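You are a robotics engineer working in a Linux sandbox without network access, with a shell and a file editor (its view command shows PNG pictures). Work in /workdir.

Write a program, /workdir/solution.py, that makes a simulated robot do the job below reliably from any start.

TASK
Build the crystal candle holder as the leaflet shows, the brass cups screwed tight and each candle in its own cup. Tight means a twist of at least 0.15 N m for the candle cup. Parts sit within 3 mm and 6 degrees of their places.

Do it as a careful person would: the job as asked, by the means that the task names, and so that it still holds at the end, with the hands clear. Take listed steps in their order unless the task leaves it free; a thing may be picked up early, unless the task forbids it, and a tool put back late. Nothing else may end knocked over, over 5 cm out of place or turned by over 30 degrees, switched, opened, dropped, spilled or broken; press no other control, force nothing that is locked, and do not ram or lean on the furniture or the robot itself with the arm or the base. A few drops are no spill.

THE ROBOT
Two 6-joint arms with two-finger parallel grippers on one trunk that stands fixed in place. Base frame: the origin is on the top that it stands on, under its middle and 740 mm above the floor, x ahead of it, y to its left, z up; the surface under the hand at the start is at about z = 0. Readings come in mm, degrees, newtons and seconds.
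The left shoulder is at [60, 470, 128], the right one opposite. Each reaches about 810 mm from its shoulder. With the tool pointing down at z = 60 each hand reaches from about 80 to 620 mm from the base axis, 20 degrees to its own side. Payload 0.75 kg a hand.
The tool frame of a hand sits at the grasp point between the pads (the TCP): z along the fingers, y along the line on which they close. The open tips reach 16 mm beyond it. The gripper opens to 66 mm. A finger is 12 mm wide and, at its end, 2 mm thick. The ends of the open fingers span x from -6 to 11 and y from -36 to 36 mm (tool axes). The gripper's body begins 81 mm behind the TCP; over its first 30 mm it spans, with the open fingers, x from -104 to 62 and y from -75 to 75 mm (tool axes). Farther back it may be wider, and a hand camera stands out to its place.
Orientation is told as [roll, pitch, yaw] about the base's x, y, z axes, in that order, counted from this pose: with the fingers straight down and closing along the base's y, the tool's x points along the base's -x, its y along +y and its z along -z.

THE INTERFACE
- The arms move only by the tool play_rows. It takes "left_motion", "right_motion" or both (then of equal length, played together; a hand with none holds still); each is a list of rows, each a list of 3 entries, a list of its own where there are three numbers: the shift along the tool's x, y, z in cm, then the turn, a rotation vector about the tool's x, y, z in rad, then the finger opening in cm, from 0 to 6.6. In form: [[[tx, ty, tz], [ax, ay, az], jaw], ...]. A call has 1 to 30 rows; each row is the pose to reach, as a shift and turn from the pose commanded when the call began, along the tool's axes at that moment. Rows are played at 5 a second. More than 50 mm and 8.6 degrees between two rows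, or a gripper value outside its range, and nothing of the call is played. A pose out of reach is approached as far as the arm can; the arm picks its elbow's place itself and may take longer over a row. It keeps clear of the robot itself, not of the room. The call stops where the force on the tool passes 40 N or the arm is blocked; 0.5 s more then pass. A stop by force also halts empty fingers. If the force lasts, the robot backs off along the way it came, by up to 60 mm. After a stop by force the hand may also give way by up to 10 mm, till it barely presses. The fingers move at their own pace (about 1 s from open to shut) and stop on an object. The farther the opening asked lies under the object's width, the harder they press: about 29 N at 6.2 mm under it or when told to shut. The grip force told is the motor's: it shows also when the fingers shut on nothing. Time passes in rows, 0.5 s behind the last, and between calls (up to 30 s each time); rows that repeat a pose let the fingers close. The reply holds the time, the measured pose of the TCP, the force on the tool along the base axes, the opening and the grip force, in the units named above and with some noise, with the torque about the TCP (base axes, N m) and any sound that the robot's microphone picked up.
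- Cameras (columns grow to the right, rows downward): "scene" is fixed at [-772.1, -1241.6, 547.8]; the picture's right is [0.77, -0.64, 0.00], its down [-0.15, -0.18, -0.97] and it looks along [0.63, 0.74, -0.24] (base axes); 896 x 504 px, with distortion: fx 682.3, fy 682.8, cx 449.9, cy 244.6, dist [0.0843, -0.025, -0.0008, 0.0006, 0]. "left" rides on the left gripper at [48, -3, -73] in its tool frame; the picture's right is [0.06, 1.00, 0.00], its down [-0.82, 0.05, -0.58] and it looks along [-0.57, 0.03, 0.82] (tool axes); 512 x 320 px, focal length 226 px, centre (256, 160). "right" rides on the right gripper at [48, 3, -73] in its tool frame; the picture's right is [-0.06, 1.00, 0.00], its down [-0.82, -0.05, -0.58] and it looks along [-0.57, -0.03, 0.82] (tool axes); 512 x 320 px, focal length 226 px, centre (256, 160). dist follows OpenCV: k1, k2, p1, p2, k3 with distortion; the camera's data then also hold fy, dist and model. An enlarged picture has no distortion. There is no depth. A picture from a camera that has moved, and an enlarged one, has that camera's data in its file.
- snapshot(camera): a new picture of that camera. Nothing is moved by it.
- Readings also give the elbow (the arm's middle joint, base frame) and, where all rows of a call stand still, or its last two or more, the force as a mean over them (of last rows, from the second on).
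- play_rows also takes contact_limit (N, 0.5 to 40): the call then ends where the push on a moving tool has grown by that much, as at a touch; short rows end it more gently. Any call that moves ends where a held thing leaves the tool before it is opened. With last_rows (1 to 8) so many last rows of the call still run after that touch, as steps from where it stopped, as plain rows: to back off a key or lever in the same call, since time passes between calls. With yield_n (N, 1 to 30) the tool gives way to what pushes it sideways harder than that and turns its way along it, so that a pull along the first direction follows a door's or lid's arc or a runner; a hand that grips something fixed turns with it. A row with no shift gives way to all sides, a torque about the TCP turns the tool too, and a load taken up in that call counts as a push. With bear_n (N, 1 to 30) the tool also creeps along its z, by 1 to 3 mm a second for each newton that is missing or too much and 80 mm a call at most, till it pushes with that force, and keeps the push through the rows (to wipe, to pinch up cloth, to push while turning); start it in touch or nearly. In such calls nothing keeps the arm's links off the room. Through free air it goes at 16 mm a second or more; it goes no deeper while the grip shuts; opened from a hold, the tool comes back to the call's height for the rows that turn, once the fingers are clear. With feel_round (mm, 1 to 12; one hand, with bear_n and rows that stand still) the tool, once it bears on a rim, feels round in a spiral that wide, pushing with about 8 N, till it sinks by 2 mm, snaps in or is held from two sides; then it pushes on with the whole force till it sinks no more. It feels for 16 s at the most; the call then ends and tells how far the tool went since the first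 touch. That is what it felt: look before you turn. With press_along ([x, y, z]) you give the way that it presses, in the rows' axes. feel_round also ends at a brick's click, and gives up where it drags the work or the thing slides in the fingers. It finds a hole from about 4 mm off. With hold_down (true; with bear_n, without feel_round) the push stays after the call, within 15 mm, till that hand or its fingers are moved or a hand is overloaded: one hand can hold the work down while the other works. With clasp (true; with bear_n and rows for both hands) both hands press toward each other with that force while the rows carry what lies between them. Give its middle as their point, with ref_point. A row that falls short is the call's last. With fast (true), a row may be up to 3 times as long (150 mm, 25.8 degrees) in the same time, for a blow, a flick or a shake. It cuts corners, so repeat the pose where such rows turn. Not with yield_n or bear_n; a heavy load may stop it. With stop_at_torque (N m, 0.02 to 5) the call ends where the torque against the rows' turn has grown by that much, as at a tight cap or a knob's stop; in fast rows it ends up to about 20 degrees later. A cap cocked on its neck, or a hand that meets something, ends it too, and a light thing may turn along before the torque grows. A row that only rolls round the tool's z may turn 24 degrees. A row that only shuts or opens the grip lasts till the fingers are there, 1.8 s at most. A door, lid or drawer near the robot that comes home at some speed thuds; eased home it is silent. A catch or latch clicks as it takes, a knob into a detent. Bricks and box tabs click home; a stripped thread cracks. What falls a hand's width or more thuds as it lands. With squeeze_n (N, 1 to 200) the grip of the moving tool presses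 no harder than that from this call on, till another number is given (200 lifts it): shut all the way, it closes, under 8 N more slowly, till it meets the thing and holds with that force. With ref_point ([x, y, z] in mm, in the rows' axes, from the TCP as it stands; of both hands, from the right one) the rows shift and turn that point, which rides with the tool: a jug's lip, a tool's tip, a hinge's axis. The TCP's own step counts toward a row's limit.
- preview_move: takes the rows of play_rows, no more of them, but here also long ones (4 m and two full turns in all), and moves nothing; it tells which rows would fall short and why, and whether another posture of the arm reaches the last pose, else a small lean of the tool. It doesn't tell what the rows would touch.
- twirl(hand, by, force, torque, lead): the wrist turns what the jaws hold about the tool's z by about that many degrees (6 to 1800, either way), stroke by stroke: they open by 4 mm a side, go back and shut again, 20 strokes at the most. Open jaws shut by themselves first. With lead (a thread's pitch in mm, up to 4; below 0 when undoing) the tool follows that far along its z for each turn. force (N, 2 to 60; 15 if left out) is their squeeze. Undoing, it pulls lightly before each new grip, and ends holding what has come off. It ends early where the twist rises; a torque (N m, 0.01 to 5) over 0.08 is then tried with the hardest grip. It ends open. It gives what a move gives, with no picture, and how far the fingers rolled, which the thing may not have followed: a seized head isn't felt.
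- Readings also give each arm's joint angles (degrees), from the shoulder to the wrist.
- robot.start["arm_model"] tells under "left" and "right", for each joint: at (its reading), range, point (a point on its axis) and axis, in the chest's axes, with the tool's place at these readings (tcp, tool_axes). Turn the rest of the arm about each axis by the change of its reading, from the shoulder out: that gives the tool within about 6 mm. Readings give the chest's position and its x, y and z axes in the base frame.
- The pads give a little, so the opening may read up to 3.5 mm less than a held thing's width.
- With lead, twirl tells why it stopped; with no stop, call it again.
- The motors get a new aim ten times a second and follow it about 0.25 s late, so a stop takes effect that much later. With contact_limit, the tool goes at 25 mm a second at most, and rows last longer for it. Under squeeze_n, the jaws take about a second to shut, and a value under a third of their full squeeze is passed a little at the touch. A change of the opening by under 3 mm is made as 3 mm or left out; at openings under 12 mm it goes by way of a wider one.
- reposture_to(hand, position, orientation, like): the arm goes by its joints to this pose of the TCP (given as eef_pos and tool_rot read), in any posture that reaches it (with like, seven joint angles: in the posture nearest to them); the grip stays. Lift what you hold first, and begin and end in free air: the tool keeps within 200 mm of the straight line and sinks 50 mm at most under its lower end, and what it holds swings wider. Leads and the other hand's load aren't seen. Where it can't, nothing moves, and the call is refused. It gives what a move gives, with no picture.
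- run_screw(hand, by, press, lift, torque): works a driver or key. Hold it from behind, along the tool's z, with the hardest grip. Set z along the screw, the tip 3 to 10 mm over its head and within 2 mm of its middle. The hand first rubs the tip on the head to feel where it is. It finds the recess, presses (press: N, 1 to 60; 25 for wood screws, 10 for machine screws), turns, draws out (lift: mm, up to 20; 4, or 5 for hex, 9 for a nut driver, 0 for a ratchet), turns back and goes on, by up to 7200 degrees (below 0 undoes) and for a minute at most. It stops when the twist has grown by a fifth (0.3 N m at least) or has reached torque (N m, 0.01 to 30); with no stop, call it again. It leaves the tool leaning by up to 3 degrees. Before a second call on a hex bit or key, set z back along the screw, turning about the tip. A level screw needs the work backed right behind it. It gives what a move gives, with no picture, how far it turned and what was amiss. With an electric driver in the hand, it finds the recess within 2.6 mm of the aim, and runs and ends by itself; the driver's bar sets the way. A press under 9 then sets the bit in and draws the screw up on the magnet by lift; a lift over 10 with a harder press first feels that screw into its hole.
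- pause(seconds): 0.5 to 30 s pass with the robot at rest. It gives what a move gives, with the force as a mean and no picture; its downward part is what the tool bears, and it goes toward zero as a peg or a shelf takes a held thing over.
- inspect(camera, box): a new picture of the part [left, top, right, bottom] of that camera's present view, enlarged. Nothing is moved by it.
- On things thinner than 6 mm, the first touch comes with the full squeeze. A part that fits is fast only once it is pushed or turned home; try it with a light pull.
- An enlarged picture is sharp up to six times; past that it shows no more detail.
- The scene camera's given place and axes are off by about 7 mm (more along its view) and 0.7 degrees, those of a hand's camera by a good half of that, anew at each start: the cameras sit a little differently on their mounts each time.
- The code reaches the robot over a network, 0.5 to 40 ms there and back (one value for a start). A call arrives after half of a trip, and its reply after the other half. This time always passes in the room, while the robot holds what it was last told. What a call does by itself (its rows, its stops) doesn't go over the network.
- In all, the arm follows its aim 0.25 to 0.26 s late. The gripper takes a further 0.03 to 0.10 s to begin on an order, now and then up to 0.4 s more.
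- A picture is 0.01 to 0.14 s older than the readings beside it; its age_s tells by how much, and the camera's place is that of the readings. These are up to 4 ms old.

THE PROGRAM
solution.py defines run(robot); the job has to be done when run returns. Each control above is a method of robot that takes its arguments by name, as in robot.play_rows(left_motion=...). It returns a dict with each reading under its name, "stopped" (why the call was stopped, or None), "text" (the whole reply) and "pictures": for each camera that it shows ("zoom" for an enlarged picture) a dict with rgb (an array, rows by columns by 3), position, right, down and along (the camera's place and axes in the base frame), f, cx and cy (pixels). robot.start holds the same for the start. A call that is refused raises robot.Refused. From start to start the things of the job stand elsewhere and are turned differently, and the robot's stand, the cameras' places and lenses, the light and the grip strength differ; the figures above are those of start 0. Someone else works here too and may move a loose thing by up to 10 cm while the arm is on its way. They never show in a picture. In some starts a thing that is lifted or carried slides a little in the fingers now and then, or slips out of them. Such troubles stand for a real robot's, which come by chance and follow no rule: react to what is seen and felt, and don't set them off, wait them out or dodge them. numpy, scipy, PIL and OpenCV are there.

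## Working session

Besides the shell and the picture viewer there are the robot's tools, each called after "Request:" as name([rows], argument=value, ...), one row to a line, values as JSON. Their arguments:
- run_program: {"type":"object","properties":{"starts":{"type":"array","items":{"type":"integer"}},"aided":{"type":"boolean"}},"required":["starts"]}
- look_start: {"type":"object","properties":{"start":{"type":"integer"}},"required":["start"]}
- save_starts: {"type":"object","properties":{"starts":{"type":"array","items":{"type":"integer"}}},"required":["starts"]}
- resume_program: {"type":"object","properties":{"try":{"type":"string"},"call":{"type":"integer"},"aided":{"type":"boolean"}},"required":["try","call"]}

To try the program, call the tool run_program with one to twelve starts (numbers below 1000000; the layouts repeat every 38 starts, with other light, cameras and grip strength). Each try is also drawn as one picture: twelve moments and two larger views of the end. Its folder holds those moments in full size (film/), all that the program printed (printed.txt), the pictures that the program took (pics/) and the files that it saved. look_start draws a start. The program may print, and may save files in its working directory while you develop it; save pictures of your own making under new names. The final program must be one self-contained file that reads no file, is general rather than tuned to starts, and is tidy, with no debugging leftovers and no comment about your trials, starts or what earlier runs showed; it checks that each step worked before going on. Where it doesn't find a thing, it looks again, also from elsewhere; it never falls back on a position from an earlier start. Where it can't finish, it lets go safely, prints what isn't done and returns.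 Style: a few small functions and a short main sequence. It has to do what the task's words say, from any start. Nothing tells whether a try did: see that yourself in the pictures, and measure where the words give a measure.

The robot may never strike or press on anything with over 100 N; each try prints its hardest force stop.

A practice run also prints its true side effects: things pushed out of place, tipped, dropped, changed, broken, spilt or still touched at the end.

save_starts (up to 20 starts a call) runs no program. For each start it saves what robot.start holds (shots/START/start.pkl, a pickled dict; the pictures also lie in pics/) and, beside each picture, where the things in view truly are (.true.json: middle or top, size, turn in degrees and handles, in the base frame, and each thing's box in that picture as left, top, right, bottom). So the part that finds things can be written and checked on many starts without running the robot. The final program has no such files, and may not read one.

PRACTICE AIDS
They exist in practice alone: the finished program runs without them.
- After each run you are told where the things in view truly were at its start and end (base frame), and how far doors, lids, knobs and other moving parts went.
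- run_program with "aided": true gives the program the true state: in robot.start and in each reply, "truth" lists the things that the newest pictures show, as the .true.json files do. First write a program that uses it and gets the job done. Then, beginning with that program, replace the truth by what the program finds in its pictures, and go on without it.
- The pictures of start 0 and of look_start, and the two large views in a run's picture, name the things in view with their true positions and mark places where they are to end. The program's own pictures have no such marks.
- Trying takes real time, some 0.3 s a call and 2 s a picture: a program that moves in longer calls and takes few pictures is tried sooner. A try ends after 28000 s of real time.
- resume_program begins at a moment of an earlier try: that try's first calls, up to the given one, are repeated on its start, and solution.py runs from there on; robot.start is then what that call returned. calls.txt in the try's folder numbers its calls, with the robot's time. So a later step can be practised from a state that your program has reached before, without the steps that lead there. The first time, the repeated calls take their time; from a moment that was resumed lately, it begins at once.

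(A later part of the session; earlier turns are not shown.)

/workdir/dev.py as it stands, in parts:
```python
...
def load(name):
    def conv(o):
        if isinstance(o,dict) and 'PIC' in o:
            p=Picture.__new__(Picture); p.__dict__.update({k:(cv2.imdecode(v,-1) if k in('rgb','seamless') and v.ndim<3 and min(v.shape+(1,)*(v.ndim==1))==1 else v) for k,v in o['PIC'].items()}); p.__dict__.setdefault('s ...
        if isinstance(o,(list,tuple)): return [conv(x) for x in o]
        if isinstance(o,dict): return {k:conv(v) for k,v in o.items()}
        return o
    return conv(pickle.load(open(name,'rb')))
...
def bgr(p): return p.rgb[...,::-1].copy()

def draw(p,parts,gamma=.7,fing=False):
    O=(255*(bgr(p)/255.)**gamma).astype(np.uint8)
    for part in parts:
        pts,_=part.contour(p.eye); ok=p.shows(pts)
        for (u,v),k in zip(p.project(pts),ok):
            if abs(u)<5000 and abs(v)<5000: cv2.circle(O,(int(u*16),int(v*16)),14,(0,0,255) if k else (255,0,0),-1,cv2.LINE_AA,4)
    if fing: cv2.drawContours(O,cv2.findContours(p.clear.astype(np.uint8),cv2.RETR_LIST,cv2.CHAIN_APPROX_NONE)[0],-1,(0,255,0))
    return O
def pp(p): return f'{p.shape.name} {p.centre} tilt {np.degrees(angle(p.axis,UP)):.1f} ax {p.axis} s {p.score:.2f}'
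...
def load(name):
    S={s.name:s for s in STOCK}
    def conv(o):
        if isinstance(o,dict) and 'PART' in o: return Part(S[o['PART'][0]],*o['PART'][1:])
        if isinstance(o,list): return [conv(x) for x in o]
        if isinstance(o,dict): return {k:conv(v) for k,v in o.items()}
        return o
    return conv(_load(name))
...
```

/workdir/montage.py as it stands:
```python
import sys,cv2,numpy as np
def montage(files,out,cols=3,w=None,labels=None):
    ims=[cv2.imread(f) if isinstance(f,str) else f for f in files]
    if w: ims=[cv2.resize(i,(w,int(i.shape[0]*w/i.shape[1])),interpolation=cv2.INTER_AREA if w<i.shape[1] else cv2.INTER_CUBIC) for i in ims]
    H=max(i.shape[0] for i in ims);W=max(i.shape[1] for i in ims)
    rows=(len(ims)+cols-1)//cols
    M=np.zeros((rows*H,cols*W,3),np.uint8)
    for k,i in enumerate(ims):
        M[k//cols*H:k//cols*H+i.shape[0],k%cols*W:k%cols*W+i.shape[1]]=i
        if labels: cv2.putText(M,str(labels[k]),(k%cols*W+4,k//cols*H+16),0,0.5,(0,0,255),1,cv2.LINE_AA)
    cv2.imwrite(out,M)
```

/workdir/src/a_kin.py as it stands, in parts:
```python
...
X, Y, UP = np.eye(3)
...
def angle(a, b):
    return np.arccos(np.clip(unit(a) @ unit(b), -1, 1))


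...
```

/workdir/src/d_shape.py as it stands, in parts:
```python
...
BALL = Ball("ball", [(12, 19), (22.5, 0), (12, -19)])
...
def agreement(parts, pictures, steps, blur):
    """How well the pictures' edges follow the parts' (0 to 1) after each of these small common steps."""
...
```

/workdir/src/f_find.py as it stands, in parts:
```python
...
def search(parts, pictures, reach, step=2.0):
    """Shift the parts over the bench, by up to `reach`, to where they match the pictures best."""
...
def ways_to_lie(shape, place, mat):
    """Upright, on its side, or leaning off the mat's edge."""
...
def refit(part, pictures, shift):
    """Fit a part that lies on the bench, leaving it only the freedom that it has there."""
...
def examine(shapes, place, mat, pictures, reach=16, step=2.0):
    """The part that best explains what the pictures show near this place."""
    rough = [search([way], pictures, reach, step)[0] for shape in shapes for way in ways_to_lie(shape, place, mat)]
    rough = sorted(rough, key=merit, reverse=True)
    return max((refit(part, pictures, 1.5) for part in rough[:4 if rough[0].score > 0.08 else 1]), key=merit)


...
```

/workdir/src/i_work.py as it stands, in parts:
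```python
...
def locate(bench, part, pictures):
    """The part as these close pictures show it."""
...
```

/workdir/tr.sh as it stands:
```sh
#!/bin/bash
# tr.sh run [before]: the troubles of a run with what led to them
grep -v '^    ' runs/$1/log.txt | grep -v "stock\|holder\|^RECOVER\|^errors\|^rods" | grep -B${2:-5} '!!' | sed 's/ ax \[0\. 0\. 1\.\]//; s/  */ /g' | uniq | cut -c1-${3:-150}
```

```bash
cd /workdir; for n in 199 205 208; do echo == $n; ./tr.sh 036_start$n 5 150; done; for n in 199 205 206 208 210; do tail -8 runs/036_start$n/log.txt | grep 'seat' | cut -c1-120; done
```

```text
== 199
 in hand ball [1. 0.2 4.7] ax [-0.58 -0.01 -0.81] s 0.38 moved [-0.12 0.17 -1.37] [-0.25 0.15 0.18] world ball [350.7 125. 186.5] ax [ 0. -0.01 1. ] s
FEEL
 seat ball [350.5 123.7 62. ] ax [-0. 0.02 1. ] s 0.30 off [-0.81 0.48 0.54]
STEP ball short call 217 real 264
 plan 0.69 left ball [421.2 274.2 27.9] s 0.30 slant 35 -> [351.4 -76.8 61.5]
 !! locate: a ball is not where it was seen
 !! take: a ball is not where it was seen
--
 seat cup [352.9 22.4 213.7] ax [-0. -0. 1.] s 0.43 off [ 1.5 -0.61 0.73]
 screw [('left', np.float64(0.38), np.float64(230.0), array([ -57., 38., 34., 2., 104., -115.])), ('right', np.float64(0.16), np.float64(230.0), array
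 seat cup [352.9 22.3 212.8] ax [0. 0.01 1. ] s 0.45 off [ 1.5 -0.66 3.29]
 tighten True
 seat cup [353.4 21.6 212.3] ax [0. 0.01 1. ] s 0.47 off [ 1.96 -1.39 2.8 ]
 !! screw: the cup is not in its place
 seat cup [353.4 21.4 209.9] ax [-0. 0.01 1. ] s 0.47 off [ 0.01 0.21 -1.35]
 screw [('left', np.float64(0.36), np.float64(230.0), array([ -57., 37., 35., 2., 102., -115.])), ('right', np.float64(0.17), np.float64(230.0), array
 seat cup [353.1 21.4 209.8] s 0.46 off [-0.29 0.24 0.26]
 !! screw: the left arm was stopped: stopped in row 12 (left hand): the held thing left the tool; the commanded pose is now the measured one
== 205
 in hand ball [-0.5 0. 4.3] ax [-0.53 0.02 -0.85] s 0.35 moved [-0.88 0. -1.04] [ 0.79 -3.14 -0.57] world ball [348.4 19.5 236.8] ax [-0.05 0.03 1. ] 
 seat ball [351.5 23.4 113.3] ax [0.02 0.03 1. ] s 0.37 off [ 0.12 0.75 -0.2 ]
STEP ball medium call 325 real 373
 plan 0.99 left ball [197.5 250.8 27.9] s 0.38 slant 15 -> [351.3 122.7 113.5]
 locate ball [197.1 251.2 28.4] s 0.51 moved [-0.34 0.35 0.45]
 !! locate: 
 !! take: 
 plan 0.99 left ball [197.1 251.2 28.3] ax [-0.67 -0.06 0.74] s 0.51 slant 15 -> [351.3 122.7 113.5]
 !! locate: 
 !! take: 
 plan 0.99 left ball [197.1 250.8 28. ] ax [-0.4 0.07 0.91] s 0.53 slant 15 -> [351.3 122.7 113.5]
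 !! locate: 
 !! take: 
 plan 0.99 left ball [197.1 250.8 28.2] s 0.45 slant 15 -> [351.3 122.7 113.5]
 !! locate: 
 !! take: 
 plan 0.99 left ball [197. 251.2 28.4] ax [-0.53 0.13 0.84] s 0.56 slant 15 -> [351.3 122.7 113.5]
 !! locate: 
 !! take: 
--
 seat ball [350.6 122.2 113.6] ax [-0.04 -0.03 1. ] s 0.49 off [-0.48 -0.46 0.14]
STEP spool tall call 565 real 524
 plan 0.69 left spool [275.1 127.5 16.3] s 0.53 slant 30 -> [351. 22.6 139.5]
 locate spool [275.1 127.7 15.9] s 0.63 moved [ 0. 0.14 -0.39]
 locate spool [275.2 127.8 15.7] s 0.59 moved [ 0.11 0.13 -0.2 ]
 !! take: the left arm was stopped: stopped in row 5 (left hand): the held thing left the tool; the commanded pose is now the measured one
--
 locate spool [273.3 129.1 16.2] s 0.59 moved [-0.21 0.1 0.58]
 in hand spool [ 4.1 0.2 15.4] ax [-0.42 -0. -0.91] s 0.52 moved [-1.06 0.2 1.66] [ 0.09 -0. -0.04] world spool [354.4 21.3 221.4] s 0.52
 seat spool [350.7 22.4 139.7] ax [0.01 0. 1. ] s 0.44 off [-0.26 -0.25 0.25]
STEP ball tall call 798 real 682
 plan 0.99 left ball [197.1 250.8 27.9] s 0.39 slant 15 -> [351. 22.7 165.5]
 !! locate: 
 !! take: 
 plan 0.99 left ball [197.1 251.3 28.4] ax [-0.56 0.02 0.83] s 0.55 slant 15 -> [351. 22.7 165.5]
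 !! locate: 
 !! take: 
 plan 0.99 left ball [197.2 251. 28.3] s 0.50 slant 15 -> [351. 22.7 165.5]
 !! locate: 
 !! take: 
 plan 0.99 left ball [197. 251.1 28.3] ax [-0.63 0.02 0.78] s 0.54 slant 15 -> [351. 22.7 165.5]
 !! locate: 
 !! take: 
== 208
 locate ball [346.3 363.9 27.9] s 0.47 moved [ 0.13 0.12 -0.13]
 in hand ball [-1.6 0.1 6.2] ax [-0.83 -0.01 -0.57] s 0.35 moved [-1.77 0.13 0.63] [-0.32 0.39 0.47] world ball [400.7 70.5 239.7] ax [-0. -0.01 1. ] 
 seat ball [400.2 72.6 61.3] ax [0.01 0.01 1. ] s 0.33 off [ 1.48 -0.08 -0.19]
STEP ball medium call 181 real 176
 plan 0.89 left ball [285.4 185.9 28.3] s 0.35 slant 35 -> [398.8 172.7 61.5]
 !! locate: a ball is not where it was seen
 !! take: a ball is not where it was seen
 seat ball [398.8 174.5 54.7] ax [0.06 0.05 1. ] s 0.08 off [ 0.25 1.85 -6.78]
 plan 0.91 left ball [427.1 465.5 22.6] ax [ 0.72 -0.46 0.52] s 0.26 slant 45 -> [398.6 172.7 61.5]
 !! locate: 
 !! take: 
--
 seat spool [398.5 72.8 87. ] ax [-0. -0. 1.] s 0.43 off [-0.11 0.11 -0.47]
STEP spool medium call 481 real 388
 plan 0.67 left spool [142.3 295.2 6.9] s 0.40 slant 15 -> [398.6 172.7 87.5]
 locate spool [142.5 295.4 7.4] s 0.53 moved [0.19 0.17 0.55]
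 locate spool [142.5 295.4 7.4] s 0.51 moved [-0.03 0.03 0. ]
 !! put: the left arm was stopped: stopped in row 6 (left hand): the held thing left the tool; the commanded pose is now the measured one
--
 plan 0.93 right cup [ 567.6 -168.4 17.1] s 0.46 slant 45 -> [398.9 72.7 213. ]
 locate cup [ 567.5 -167.9 16.7] s 0.56 moved [-0.16 0.56 -0.34]
 locate cup [ 567.4 -168. 16.9] s 0.55 moved [-0.1 -0.14 0.19]
 in hand cup [ 3.7 -0.2 10.7] ax [-0.71 -0.01 -0.7 ] s 0.41 moved [-2.1 -0.21 -1.06] [-0.05 0.34 0.05] world cup [395.8 74.7 243.3] ax [-0. -0. 1.] s 
FEEL
 !! put: the cup does not go on
  seat candle [355.6 120.3 201. ] ax [-0.01  0.    1.  ] s 0.51 off [ 0.49 -0.09  0.45]
  seat candle [354.5  20.4 252.8] ax [0. 0. 1.] s 0.59 off [-0.28 -0.02  0.29]
  seat candle [354.4 -79.1 148.8] ax [-0. -0.  1.] s 0.45 off [-0.15  0.53  0.31]
  seat candle [351.2 122.9 201.4] ax [-0.  0.  1.] s 0.44 off [-0.14  0.25  0.86]
  seat candle [351.3  22.1 252.9] ax [0.01 0.01 1.  ] s 0.52 off [-0.36 -0.57  0.36]
  seat candle [351.7 -77.1 149. ] ax [-0. -0.  1.] s 0.43 off [-0.2   0.24  0.55]
  seat candle [355.7 125.7 200.1] ax [-0.    0.01  1.  ] s 0.45 off [-0.19 -0.54 -0.37]
  seat candle [355.1  25.7 252.5] ax [ 0. -0.  1.] s 0.56 off [-0.15 -0.5  -0.01]
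  seat candle [354.3 -73.6 149. ] ax [-0.    0.01  1.  ] s 0.50 off [-0.17  0.16  0.51]
  seat candle [399.4 173.5 200.1] ax [0.01 0.   1.  ] s 0.46 off [ 0.39 -0.14 -0.45]
  seat candle [398.5  73.1 253. ] ax [0.   0.01 1.  ] s 0.53 off [-0.5  -0.61  0.46]
  seat candle [399.3 -26.7 148.8] ax [0.   0.01 1.  ] s 0.39 off [ 0.24 -0.41  0.25]
  seat candle [356.9 175.6 200.8] ax [-0.01 -0.    1.  ] s 0.48 off [-0.64 -0.05  0.29]
  seat candle [357.2  76.2 253.1] ax [0. 0. 1.] s 0.46 off [-0.15  0.59  0.62]
  seat candle [356.7 -24.7 149. ] ax [0. 0. 1.] s 0.43 off [-0.27 -0.3   0.47]
```

```bash
cd /workdir; cat src/f_find.py; sed -n 121,190p src/d_shape.py
```

```text
# ---------------------------------------------------------------- finding things

CELL = 2.0
PLAN = np.stack(np.meshgrid(np.arange(-110, 700, CELL), np.arange(-420, 540, CELL), indexing="ij"), axis=-1)
COLLAR_TOP, ROD_PITCH, RACK_FLOOR, RACK_PITCH = 42.5, 100.0, 14.0, 45.0
SLIDING = np.r_[freedom([3, 3, 0.5]), [[0, 0, 0, 0, 0, 0.01]]]


def plan_points(z):
    return np.dstack([PLAN, np.broadcast_to(z, PLAN.shape[:2])])


def overlooks(picture, points):
    """Which of the points the picture shows from above, rather than from the side."""
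    return picture.shows(points) & (unit(picture.eye - points)[..., 2] > 0.65)


def showing(pictures, point):
    return [picture for picture in pictures if overlooks(picture, np.array([point]))[0]]


def find_mat(pictures):
    """Two opposite corners of the mat."""
    points, votes = plan_points(MAT_TOP), 0
    for picture in pictures:
        pixels = picture.project(points).astype(np.float32)
        on_mat = cv2.remap(mat_colour(picture.rgb).astype(np.uint8), pixels, None, cv2.INTER_NEAREST)
        votes = votes + overlooks(picture, points) * np.where(on_mat, 2, -1)
    mask = ndimage.binary_opening(votes > 0, iterations=2)
    if mask.sum() < 5000:
        raise Trouble("the mat is not to be seen")
    rows, columns = [np.nonzero(size > 0.3 * size.max())[0][[0, -1]] for size in (mask.sum(1), mask.sum(0))]
    return PLAN[rows, columns]


def search(parts, pictures, reach, step=2.0):
    """Shift the parts over the bench, by up to `reach`, to where they match the pictures best."""
    line = np.arange(-reach, reach + 0.1, step)
    steps = np.array([[x, y, 0, 0, 0, 0] for x in line for y in line])
    scores = agreement(parts, pictures, steps, 0.7 * step).reshape(len(line), -1)
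    scores -= np.maximum(*(np.quantile(scores, 0.25, axis, keepdims=True) for axis in (0, 1)))  # long straight edges
    return [Part(part.shape, part.centre + steps[scores.argmax(), :3], part.axis, scores.max()) for part in parts]


def sweep(parts, pictures, mat, name):
    """Search the whole mat for a group of parts that is given round the origin."""
    tiles = itertools.product(np.arange(mat[0, 0] + 50, mat[1, 0], 60), np.arange(mat[0, 1] + 90, mat[1, 1] - 60, 60))
    finds = [search([part.moved(frame([x, y, 0])) for part in parts], showing(pictures, [x, y, 60]), 30, 3)
             for x, y in tiles]
    finds = [fit(found, pictures, SLIDING) for found in sorted(finds, key=lambda found: -found[0].score)[:3]]
    best = max(finds, key=lambda found: sum(part.score for part in found))
    if np.mean([part.score for part in best]) < 0.18:
        raise Trouble(f"the {name} are not to be seen")
    return best


def find_rods(pictures, mat):
    """The three rods, each placed by its tip."""
    feet = COLLAR_TOP * UP + ROD_PITCH * np.array([Y, 0 * Y, -Y])
    parts = [Part(rod, foot - rod.bottom * UP) for rod, foot in zip(RODS.values(), feet)]
    return dict(zip(RODS, sweep(parts + [Part(COLLAR, foot) for foot in feet], pictures, mat, "rods")))


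def find_slots(pictures, mat):
    """The three candles as they stand in their rack."""
    row = [Part(CANDLE, [0, n * RACK_PITCH, RACK_FLOOR - CANDLE.bottom]) for n in (-1, 0, 1)]
    return sweep(row, pictures, mat, "candles")


def redness(candle, pictures):
    """How much redder than green the candle is, where the pictures are not overexposed."""
    ratios = []
    for picture in pictures:
        sideways = unit(np.cross(candle.axis, picture.eye - candle.centre))
        points = np.array([candle.centre + up * candle.axis + out * sideways for up in range(0, 38, 3) for out in range(-6, 7, 3)])
        u, v = picture.project(points[picture.shows(points)]).astype(int).T
        ratios += [(r + 1.0) / (g + 1.0) for r, g, b in picture.rgb[v, u] if max(r, g, b) < 245]
    return np.median(ratios or [1.0])


def align(arms, pictures):
    """The grid leaves each arm's place open by whole squares; the holder, which both see, settles that."""
    mat = find_mat(pictures)
    left, right = (find_rods([p for p in pictures if p.side == arm.side], mat)["tall"].centre[:2] for arm in arms)
    arms[1].error[6:8] += GRID * np.round((left - right) / GRID)
    common = (arms[0].error[6:8] + arms[1].error[6:8]) / 2
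    for arm in arms:
        arm.error[6:8] -= common
        for picture in pictures:
            if picture.side == arm.side:
                picture.place(arm)


def plan_edges(pictures, heights):
    """The edges that the pictures show at these heights, in the plan: real along x and y, imaginary askew."""
    points, field, count = plan_points(heights), 0, 0
    for picture in pictures:
        seen, pixels = overlooks(picture, points), picture.project(points)
        along_x = unit(picture.project(points + X) - pixels) @ [1, 1j]
        edges = picture.edges_at(pixels, picture.f / (picture.eye[2] - 20))
        field, count = field + seen * edges * np.conj(along_x) ** 2, count + seen
    return field / np.sqrt(count * (count + 1.0) + 1e-6)


def roundness(edges, radius):
    """For each cell of the plan, how much the edges circle round it at about this radius."""
    offset = CELL * (np.arange(-18, 19)[:, None] - 1j * np.arange(-18, 19))
    band = np.exp(-((np.abs(offset) - radius) / 2.5) ** 2)
    return cv2.filter2D(edges, -1, 2 * band * np.sin(2 * np.angle(offset)) / band.sum())


def brassy(redder, yellower, brighter):
    return np.clip(yellower, 0, 0.5)


def waxy(redder, yellower, brighter):
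    return (np.hypot(redder, yellower) > 0.1) & (redder + yellower > -0.45) & (yellower < 0.15) & (brighter > -0.3)


def papery(redder, yellower, brighter):
    return (redder + yellower < -0.15) & (brighter > -0.1)


def tinted(pictures, heights, tint, blur):
    """For each cell of the plan, a tint that the pictures show at these heights, judged against the bench's wood."""
    points, total, count = plan_points(heights), np.zeros(heights.shape), 0
    for picture in pictures:
        seen, pixels = overlooks(picture, points), picture.project(points).astype(np.float32)
        r, g, b = cv2.split(np.log(cv2.remap(cv2.blur(picture.rgb, (5, 5)), pixels, None, cv2.INTER_LINEAR) + 15.0))
        wood = seen & (r > g + 0.05)
        if wood.sum() > 500:
            total, count = total + seen * tint(*(c - np.median(c[wood]) for c in (r - g, g - b, g))), count + seen
    return cv2.GaussianBlur(total / np.maximum(count, 1), (0, 0), blur / CELL)


def find_leaflet(pictures, holder):
    """The pose of the middle of the lower edge of the leaflet, which leans behind the holder."""
    paper = tinted(pictures, np.zeros(PLAN.shape[:2]), papery, 2)
    strips = np.array([[[x, y, 0] for x in xs for y in range(-205, 206, 5)] for xs in ((4, 10), (-4, -10))])

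    def contrast(T):
        cells = (apply(T, strips)[..., :2] - PLAN[0, 0]) / CELL
        return ndimage.map_coordinates(paper, np.moveaxis(cells, -1, 0), order=1).mean(1) @ [1, -1]

    places = itertools.product(range(96, 156, 4), range(-120, 121, 6), rad(np.arange(-6, 7, 1.5)))
    return max((frame(holder * [1, 1, 0] + [x, y, 0], turn(yaw * UP)) for x, y, yaw in places), key=contrast)


def peaks(strength, least):
    """The places in the plan where the strength peaks, strongest first."""
    peak = (strength == ndimage.maximum_filter(strength, 15)) & (strength > least)
    return PLAN[peak][np.argsort(-strength[peak])]


def level(mat, place):
    return MAT_TOP * np.all((place > mat[0]) & (place < mat[1]), axis=-1)


def resting(shape, place, ground, azimuth=0.0, tilt=0.0):
    """The shape as it stands on the ground with its axis leaning so."""
    r, z = shape.outline.T
    height = np.max(r * np.sin(tilt) - z * np.cos(tilt))
    if shape is BALL and np.cos(tilt) * shape.radius < shape.top:
        height = shape.radius
    return Part(shape, np.r_[place, ground + height], turn(azimuth * UP) @ turn(tilt * Y) @ UP)


def ways_to_lie(shape, place, mat):
    """Upright, on its side, or leaning off the mat's edge."""
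    ways = [(ground, 0, 0) for ground in {level(mat, place + step) for step in (-14, 0, 14)}]
    lying = {BALL: itertools.chain(itertools.product(range(0, 360, 40), [55]), itertools.product(range(0, 180, 30), [90])),
             SPOOL: itertools.product(range(0, 180, 15), [90]), CUP: itertools.product(range(0, 360, 15), [90]),
             CANDLE: itertools.product(range(0, 360, 8), [90])}
    ways += [(level(mat, place), *way) for way in lying.get(shape, ())]
    for azimuth, outward in zip((0, 90, 180, 270), (X, Y, -X, -Y)):
        if level(mat, place - shape.radius * outward[:2]) > level(mat, place + shape.radius * outward[:2]):
            ways += [(0, azimuth, tilt) for tilt in (14, 26, 38)]
    return [resting(shape, place, ground, *rad(angles)) for ground, *angles in ways]


def refit(part, pictures, shift):
    """Fit a part that lies on the bench, leaving it only the freedom that it has there."""
    if part.axis[2] == 1:
        spread = freedom([shift, shift, 0.3])
    elif abs(part.axis[2]) < 1e-6 and part.shape is not BALL:
        spread = np.r_[freedom([shift, shift, 0.3]), [[0, 0, 0, 0, 0, 0.12]]]
    else:
        spread = freedom([shift, shift, 2.5 if part.axis[2] > 0.75 else 0.3], 0.15, part.axis)
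    return fit_part(part, pictures, spread)


def merit(part):
    return part.score + 0.02 * (part.axis[2] == 1)


def examine(shapes, place, mat, pictures, reach=16, step=2.0):
    """The part that best explains what the pictures show near this place."""
    rough = [search([way], pictures, reach, step)[0] for shape in shapes for way in ways_to_lie(shape, place, mat)]
    rough = sorted(rough, key=merit, reverse=True)
    return max((refit(part, pictures, 1.5) for part in rough[:4 if rough[0].score > 0.08 else 1]), key=merit)


def find_loose(pictures, mat, vacant):
    """All balls, spools, dishes and cups that seem to lie in the vacant cells of the plan, likeliest first."""
    def at(place, shapes):
        views = showing(pictures, [*place, 20])
        part = examine(shapes, place, mat, views)
        part.score *= len(views) / (len(views) + 0.5)
        return part

    ground = level(mat, PLAN)
    cups = [at(place, [CUP]) for place in peaks(tinted(pictures, ground + 17, brassy, 6) * vacant, 0.16)[:6]]
    high, low = (plan_edges(pictures, ground + height).imag for height in (19, 14))  # the grid and the grain run square
    strength = np.max([1.3 * roundness(high, 22.5), roundness(high, 16), roundness(low, 13)], axis=0)
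    others = [at(place, [BALL, SPOOL, DISH]) for place in peaks(strength * vacant, 0.06)[:32]]
    parts = []
    for part in sorted(cups + others, key=lambda part: -part.score * (2 if part.shape is CUP else 1)):
        if all(norm(part.centre - p.centre) > 0.8 * (part.shape.radius + p.shape.radius) for p in parts):
            parts.append(part)
    return sorted((part for part in parts if part.score > 0.08), key=lambda part: -part.score)


def find_stray_candles(pictures, mat, vacant):
    """What seem to be candles lying or standing in the vacant cells of the plan, likeliest first."""
    blobs, _ = ndimage.label((tinted(pictures, level(mat, PLAN) + 12, waxy, 4) > 0.55) & vacant)
    places = [PLAN[blobs == blob].mean(0) for blob, size in enumerate(np.bincount(blobs.ravel())) if 15 < size < 800]
    candles = [examine([CANDLE], place, mat, showing(pictures, [*place, 20]), reach=20) for place in places]
    return sorted((candle for candle in candles if candle.score > 0.42), key=lambda candle: -candle.score)

def agreement(parts, pictures, steps, blur):
    """How well the pictures' edges follow the parts' (0 to 1) after each of these small common steps."""
    total, count = np.zeros(len(steps)), 0
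    middle = np.mean([part.centre for part in parts], axis=0)
    for picture in pictures:
        points, alongs = (np.concatenate(v) for v in zip(*(part.contour(picture.eye) for part in parts)))
        shown = picture.shows(points)
        if shown.sum() < 8:
            continue
        points, alongs = points[shown], alongs[shown]
        pixels = picture.project(points)
        direction = unit(picture.project(points + 0.1 * alongs) - pixels) @ [1, 1j]
        motions = np.r_[np.repeat(np.eye(3)[:, None], len(points), 1), np.cross(np.eye(3)[:, None], points - middle)]
        slopes = (picture.project(points + 1e-3 * motions) - pixels) / 1e-3
        places = pixels + np.tensordot(steps, slopes, 1)
        edges = picture.edges_at(places, blur * np.median(norm(slopes[:3], axis=-1).max(0)))
        total -= (edges @ np.conj(direction) ** 2).real
        count += len(points)
    return total / max(count, 30)


def outermost(parts, pictures, steps, blur):
    """Agreement for glass close by, which shows rings inside its outline too, but none outside it."""
    nearer = np.r_[2.5 * unit(pictures[0].eye - parts[0].centre), 0, 0, 0]
    outside = np.maximum(0, agreement(parts, pictures, steps + nearer, blur)) if blur < 0.25 else 0
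    return agreement(parts, pictures, steps, blur) - outside


def fit(parts, pictures, spread, measure=agreement, rounds=12, finest=0.1):
    """Move the parts together, by about the spread (6 by n) at most, until they match the pictures."""
    random, spread = np.random.default_rng(0), np.atleast_2d(spread)
    reach = max(part.shape.radius for part in parts)
    done, width = np.zeros(len(spread)), np.eye(len(spread))
    for _ in range(rounds):
        tries = random.normal(size=(300, len(spread))) @ width
        steps = tries @ spread
        blur = max(finest, 0.3 * (steps * np.r_[1, 1, 1, np.full(3, reach)]).std(0).max())
        scores = measure(parts, pictures, steps, blur)
        scores -= 0.005 * scores.max() * norm(done + tries, axis=1) ** 2
        best = tries[np.argsort(-scores)[:20]]
        done += best.mean(0)
        width = np.linalg.cholesky(0.8 * np.atleast_2d(np.cov(best.T)) + 0.2 * width.T @ width).T
        step, middle = best.mean(0) @ spread, np.mean([part.centre for part in parts], axis=0)
        move = frame(middle + step[:3] - turn(step[3:]) @ middle, turn(step[3:]))
        parts = [part.moved(move) for part in parts]
    for part in parts:
        part.score = measure([part], pictures, np.zeros((1, 6)), finest)[0]
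    return parts


def fit_part(part, pictures, spread):
    """Fit a single part. Of a standing candle only the upper half counts."""
    shape = PLANTED if part.shape is CANDLE and part.axis[2] == 1 else part.shape
    seen = fit([Part(shape, part.centre, part.axis)], pictures, spread)[0]
    return Part(part.shape, seen.centre, seen.axis, seen.score)


def freedom(shift, tilt=0.0, axis=UP):
    """A spread for `fit`: shifts along x, y and z, and tilts of the axis."""
    rows = np.r_[np.c_[np.diag(np.broadcast_to(shift, 3)), np.zeros((3, 3))],
                 np.c_[np.zeros((2, 3)), tilt * np.array(across(axis))]]
    return rows[rows.any(1)]
```

```bash
cd /workdir; ls runs/036_start207/looks | grep locate | tr '\n' ' '; grep -n 'STEP\|RECOVER' runs/036_start207/log.txt | head -14 | cut -c1-60; ls runs/036_start205/looks | grep locate | tr '\n' ' '
```

```text
0163_locate.pkl 0165_locate.pkl 0194_locate.pkl 0196_locate.pkl 0229_locate.pkl 0231_locate.pkl 0268_locate.pkl 0270_locate.pkl 0467_locate.pkl 0469_locate.pkl 0501_locate.pkl 0503_locate.pkl 0528_locate.pkl 0530_locate.pkl 0554_locate.pkl 0556_locate.pkl 0754_locate.pkl 0951_locate.pkl 0953_locate.pkl 0982_locate.pkl 0984_locate.pkl 1976_locate.pkl 100:STEP ball tall call 156 real 132
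150:STEP ball medium call 187 real 188
202:STEP ball short call 219 real 227
272:STEP spool tall call 261 real 273
285:RECOVER
424:STEP spool medium call 492 real 413
468:STEP ball tall call 521 real 445
508:STEP ball medium call 547 real 486
521:RECOVER
616:RECOVER
749:STEP spool tall call 975 real 716
798:STEP ball tall call 1006 real 759
805:RECOVER
895:RECOVER
0163_locate.pkl 0165_locate.pkl 0191_locate.pkl 0193_locate.pkl 0220_locate.pkl 0222_locate.pkl 0251_locate.pkl 0253_locate.pkl 0278_locate.pkl 0280_locate.pkl 0302_locate.pkl 0304_locate.pkl 0332_locate.pkl 0334_locate.pkl 0337_locate.pkl 0340_locate.pkl 0343_locate.pkl 0346_locate.pkl 0543_locate.pkl 0545_locate.pkl 0572_locate.pkl 0574_locate.pkl 0779_locate.pkl 0781_locate.pkl 0805_locate.pkl 0808_locate.pkl 0811_locate.pkl 0814_locate.pkl 0817_locate.pkl 0819_locate.pkl 0845_locate.pkl 0847_locate.pkl 0873_locate.pkl 0875_locate.pkl 0909_locate.pkl 0911_locate.pkl 0936_locate.pkl 0938_locate.pkl 1025_locate.pkl 1027_locate.pkl 1098_locate.pkl 1100_locate.pkl 1176_locate.pkl 1178_locate.pkl 1203_locate.pkl 1205_locate.pkl 1229_locate.pkl 1231_locate.pkl 
```

```bash
cd /workdir; cat > vl.py <<'E'
from dev import *
ims=[]
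for f in sys.argv[1:]:
    D=load(f); p=D['pics'][-1]; part=D['part']; pics=D['pics']
    a=refit(part,pics,2); b=examine([part.shape],part.centre[:2],D['mat'],pics,reach=10,step=0.7)
    last=lambda s:agreement([s],pics[-1:],np.zeros((1,6)),0.1)[0]
    print(f[-16:],'refit',pp(a),'last %.2f'%last(a),'\n   examine',pp(b),'last %.2f'%last(b))
    ims+=[bgr(p),draw(p,[max(a,b,key=merit)],fing=True)]
cv2.imwrite('v/m.png',np.vstack([np.hstack([cv2.resize(i,(640,400)) for i in ims[k:k+2]]) for k in range(0,len(ims),2)]))
E
python vl.py runs/036_start207/looks/{0270,0554,0556,0754}_locate.pkl
```

```text
/0270_locate.pkl refit spool [ 147.25 -142.16    4.9 ] tilt 0.0 ax [0. 0. 1.] s 0.36 last 0.15 
   examine spool [ 138.02 -141.84    7.13] tilt 0.0 ax [0. 0. 1.] s 0.23 last 0.19
/0554_locate.pkl refit ball [298.46 405.66  19.24] tilt 0.0 ax [0. 0. 1.] s 0.39 last 0.39 
   examine ball [298.49 405.67  19.2 ] tilt 0.0 ax [0. 0. 1.] s 0.39 last 0.39
/0556_locate.pkl refit ball [298.36 405.69  19.32] tilt 0.0 ax [0. 0. 1.] s 0.27 last 0.16 
   examine ball [298.42 405.71  19.22] tilt 0.0 ax [0. 0. 1.] s 0.27 last 0.16
/0754_locate.pkl refit ball [197.38 422.24  18.72] tilt 0.0 ax [0. 0. 1.] s 0.03 last 0.03 
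   examine ball [187.9  430.3   18.14] tilt 0.0 ax [0. 0. 1.] s 0.06 last 0.06
```

View /workdir/v/m.png

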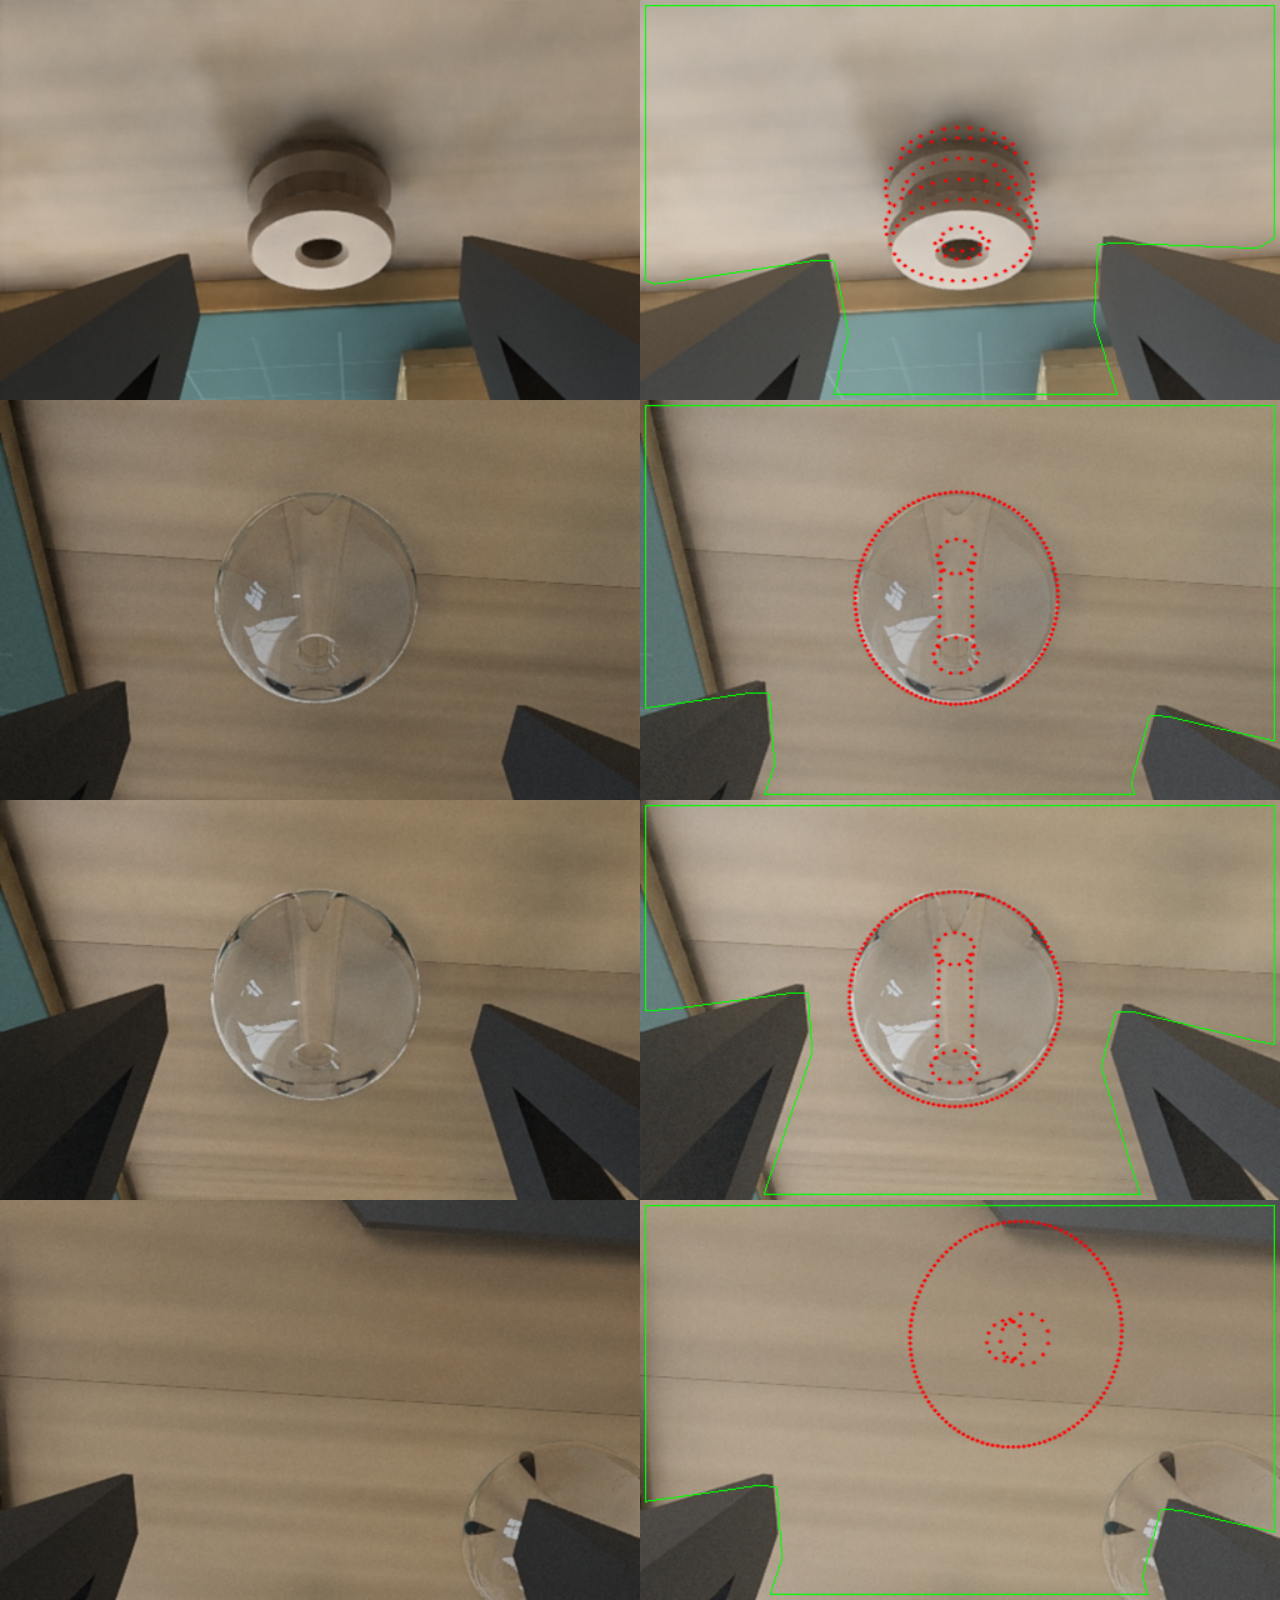

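```bash
cd /workdir; python vl.py runs/036_start205/looks/{0332,0334,0337,0340}_locate.pkl
```

```text
/0332_locate.pkl refit ball [197.15 251.19  28.37] tilt 0.0 ax [0. 0. 1.] s 0.51 last 0.51 
   examine ball [197.15 251.19  28.39] tilt 0.0 ax [0. 0. 1.] s 0.51 last 0.51
/0334_locate.pkl refit ball [197.07 251.15  28.34] tilt 0.0 ax [0. 0. 1.] s 0.47 last 0.45 
   examine ball [197.14 251.16  28.26] tilt 42.4 ax [-0.67 -0.06  0.74] s 0.51 last 0.49
/0337_locate.pkl refit ball [197.05 250.82  28.02] tilt 24.2 ax [-0.4   0.07  0.91] s 0.53 last 0.53 
   examine ball [197.09 250.84  27.96] tilt 0.0 ax [0. 0. 1.] s 0.48 last 0.48
/0340_locate.pkl refit ball [197.11 250.44  26.23] tilt 24.1 ax [-0.4   0.1   0.91] s 0.42 last 0.42 
   examine ball [197.11 250.78  28.23] tilt 0.0 ax [0. 0. 1.] s 0.45 last 0.45
```

View /workdir/v/m.png

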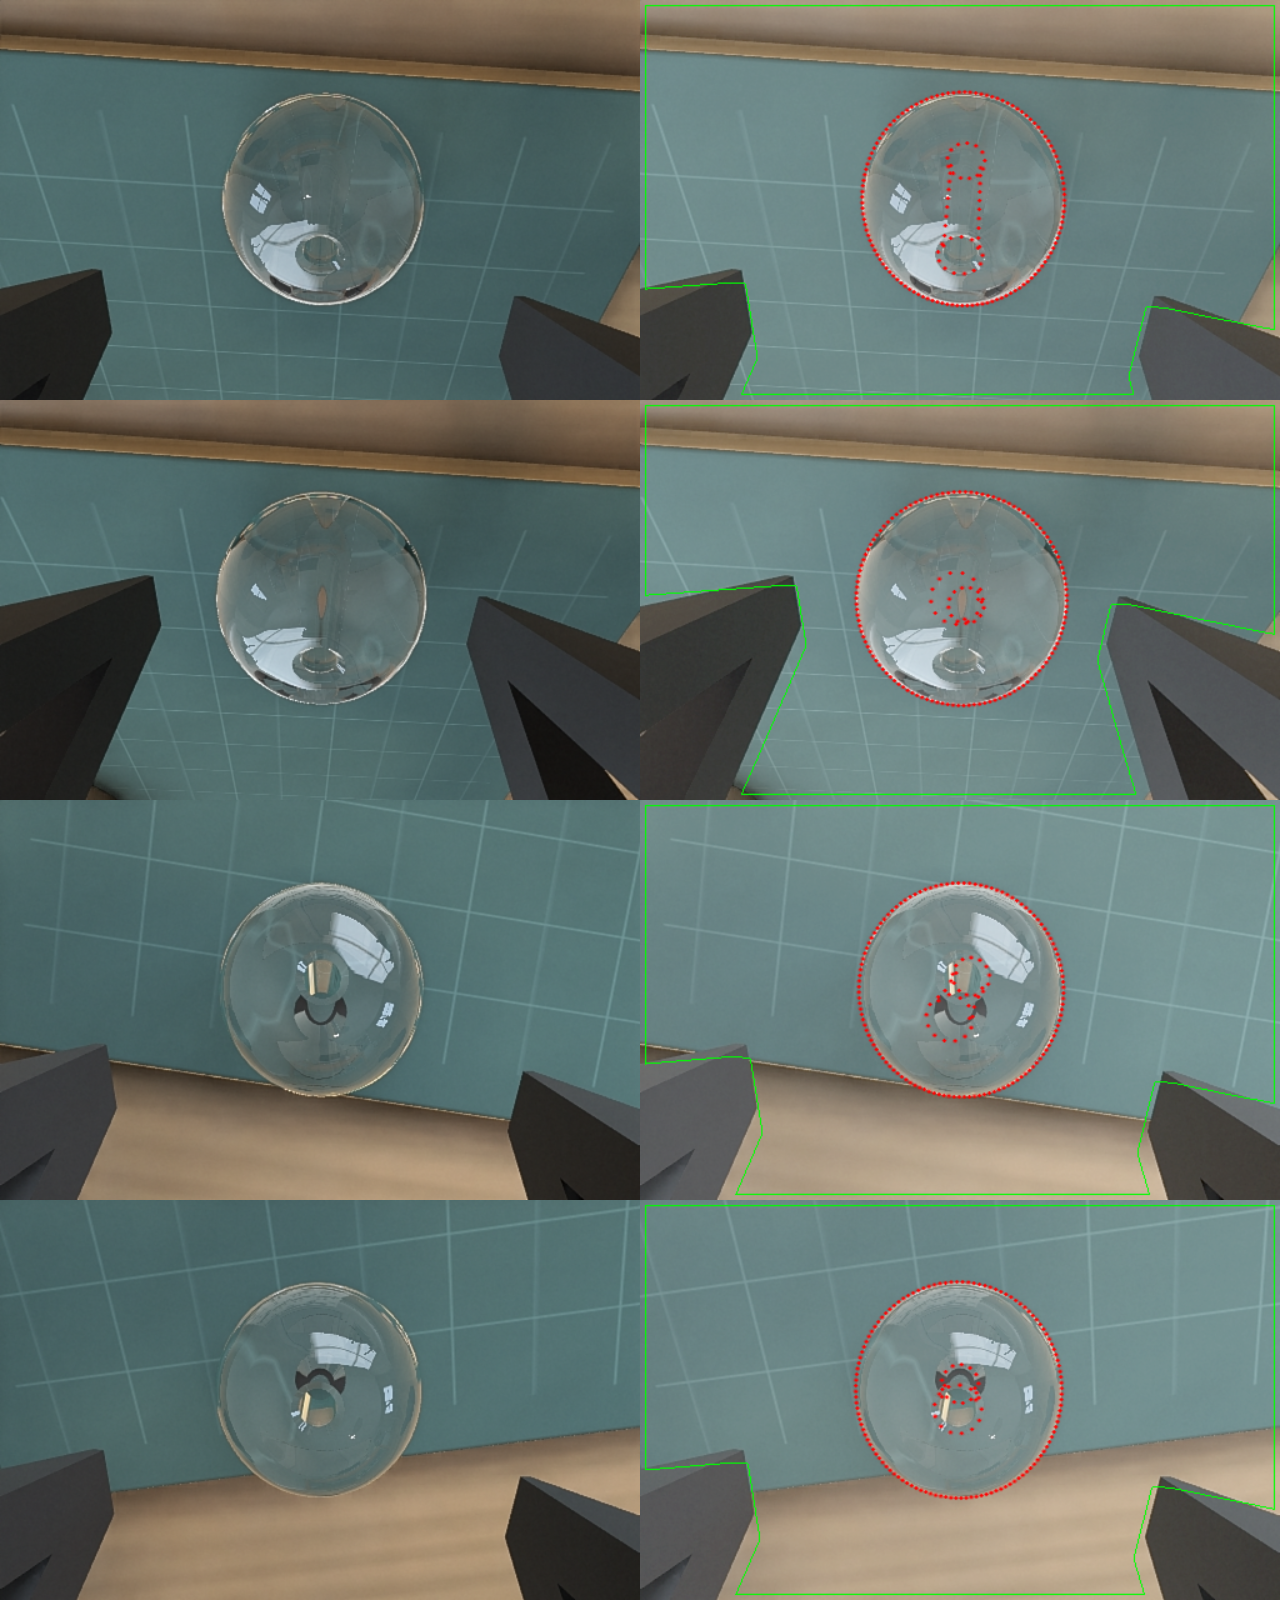

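```bash
cd /workdir; cat > t.py <<'E'
from dev import *
from multiprocessing import Pool
def one(f):
    raw=pickle.load(open(f,'rb'))
    if raw['part']['PART'][0]!='ball': return
    D=load(f); part=D['part']; pics=D['pics']
    ways=ways_to_lie(BALL,part.centre[:2],D['mat'])
    rough=[search([w],pics,10,.7)[0] for w in ways]
    kinds=[[],[],[]]
    for r in rough: kinds[0 if r.axis[2]==1 else 1 if r.axis[2]<.75 else 2].append(r)
    best=[max((refit(p,pics,1.5) for p in sorted(k,key=merit,reverse=True)[:2]),key=merit) if k else None for k in kinds]
    return f,len(pics),part,best
fs=sorted(glob.glob('runs/03[156]_*/looks/*locate.pkl'))
R=[r for r in Pool(2).map(one,fs,8) if r]
print(len(R)); d=[]
for f,n,part,b in R:
    o=max(x.score for x in b[1:] if x); d.append(b[0].score-o)
    if o>b[0].score-.0 and o>.15: print(f[5:17],f[-15:-11],n,'was %.0f'%np.degrees(angle(part.axis,UP)),' '.join('-' if x is None else '%.2f(z%.1f t%.0f)'%(x.score,x.centre[2],np.degrees(angle(x.axis,UP))) for x in b))
print(np.quantile(d,[.05,.1,.25,.5,.75]))
E
time python t.py
```

```text
241
031_start24/ 0191 1 was 0 0.42(z27.6 t0) 0.21(z31.9 t61) 0.44(z27.4 t23)
035_start164 0390 1 was 0 0.49(z28.2 t0) 0.27(z31.4 t92) 0.49(z28.0 t26)
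035_start164 0392 2 was 0 0.48(z28.3 t0) 0.22(z31.3 t50) 0.49(z28.3 t13)
036_start199 0163 1 was 0 0.16(z18.4 t0) 0.17(z21.5 t90) -
036_start205 0334 2 was 0 0.47(z28.3 t0) 0.21(z30.5 t52) 0.50(z28.2 t33)
036_start205 0343 1 was 0 0.52(z28.5 t0) 0.27(z32.1 t98) 0.56(z28.4 t33)
036_start205 0805 1 was 0 0.51(z28.4 t0) 0.24(z31.9 t83) 0.55(z28.4 t34)
036_start205 0811 1 was 0 0.51(z28.4 t0) 0.25(z31.5 t84) 0.54(z28.3 t39)
036_start207 1976 1 was 66 0.09(z27.9 t0) 0.22(z31.6 t90) -
[0.   0.04 0.09 0.15 0.21]
real	0m18.207s
user	0m31.340s
sys	0m3.800s
```

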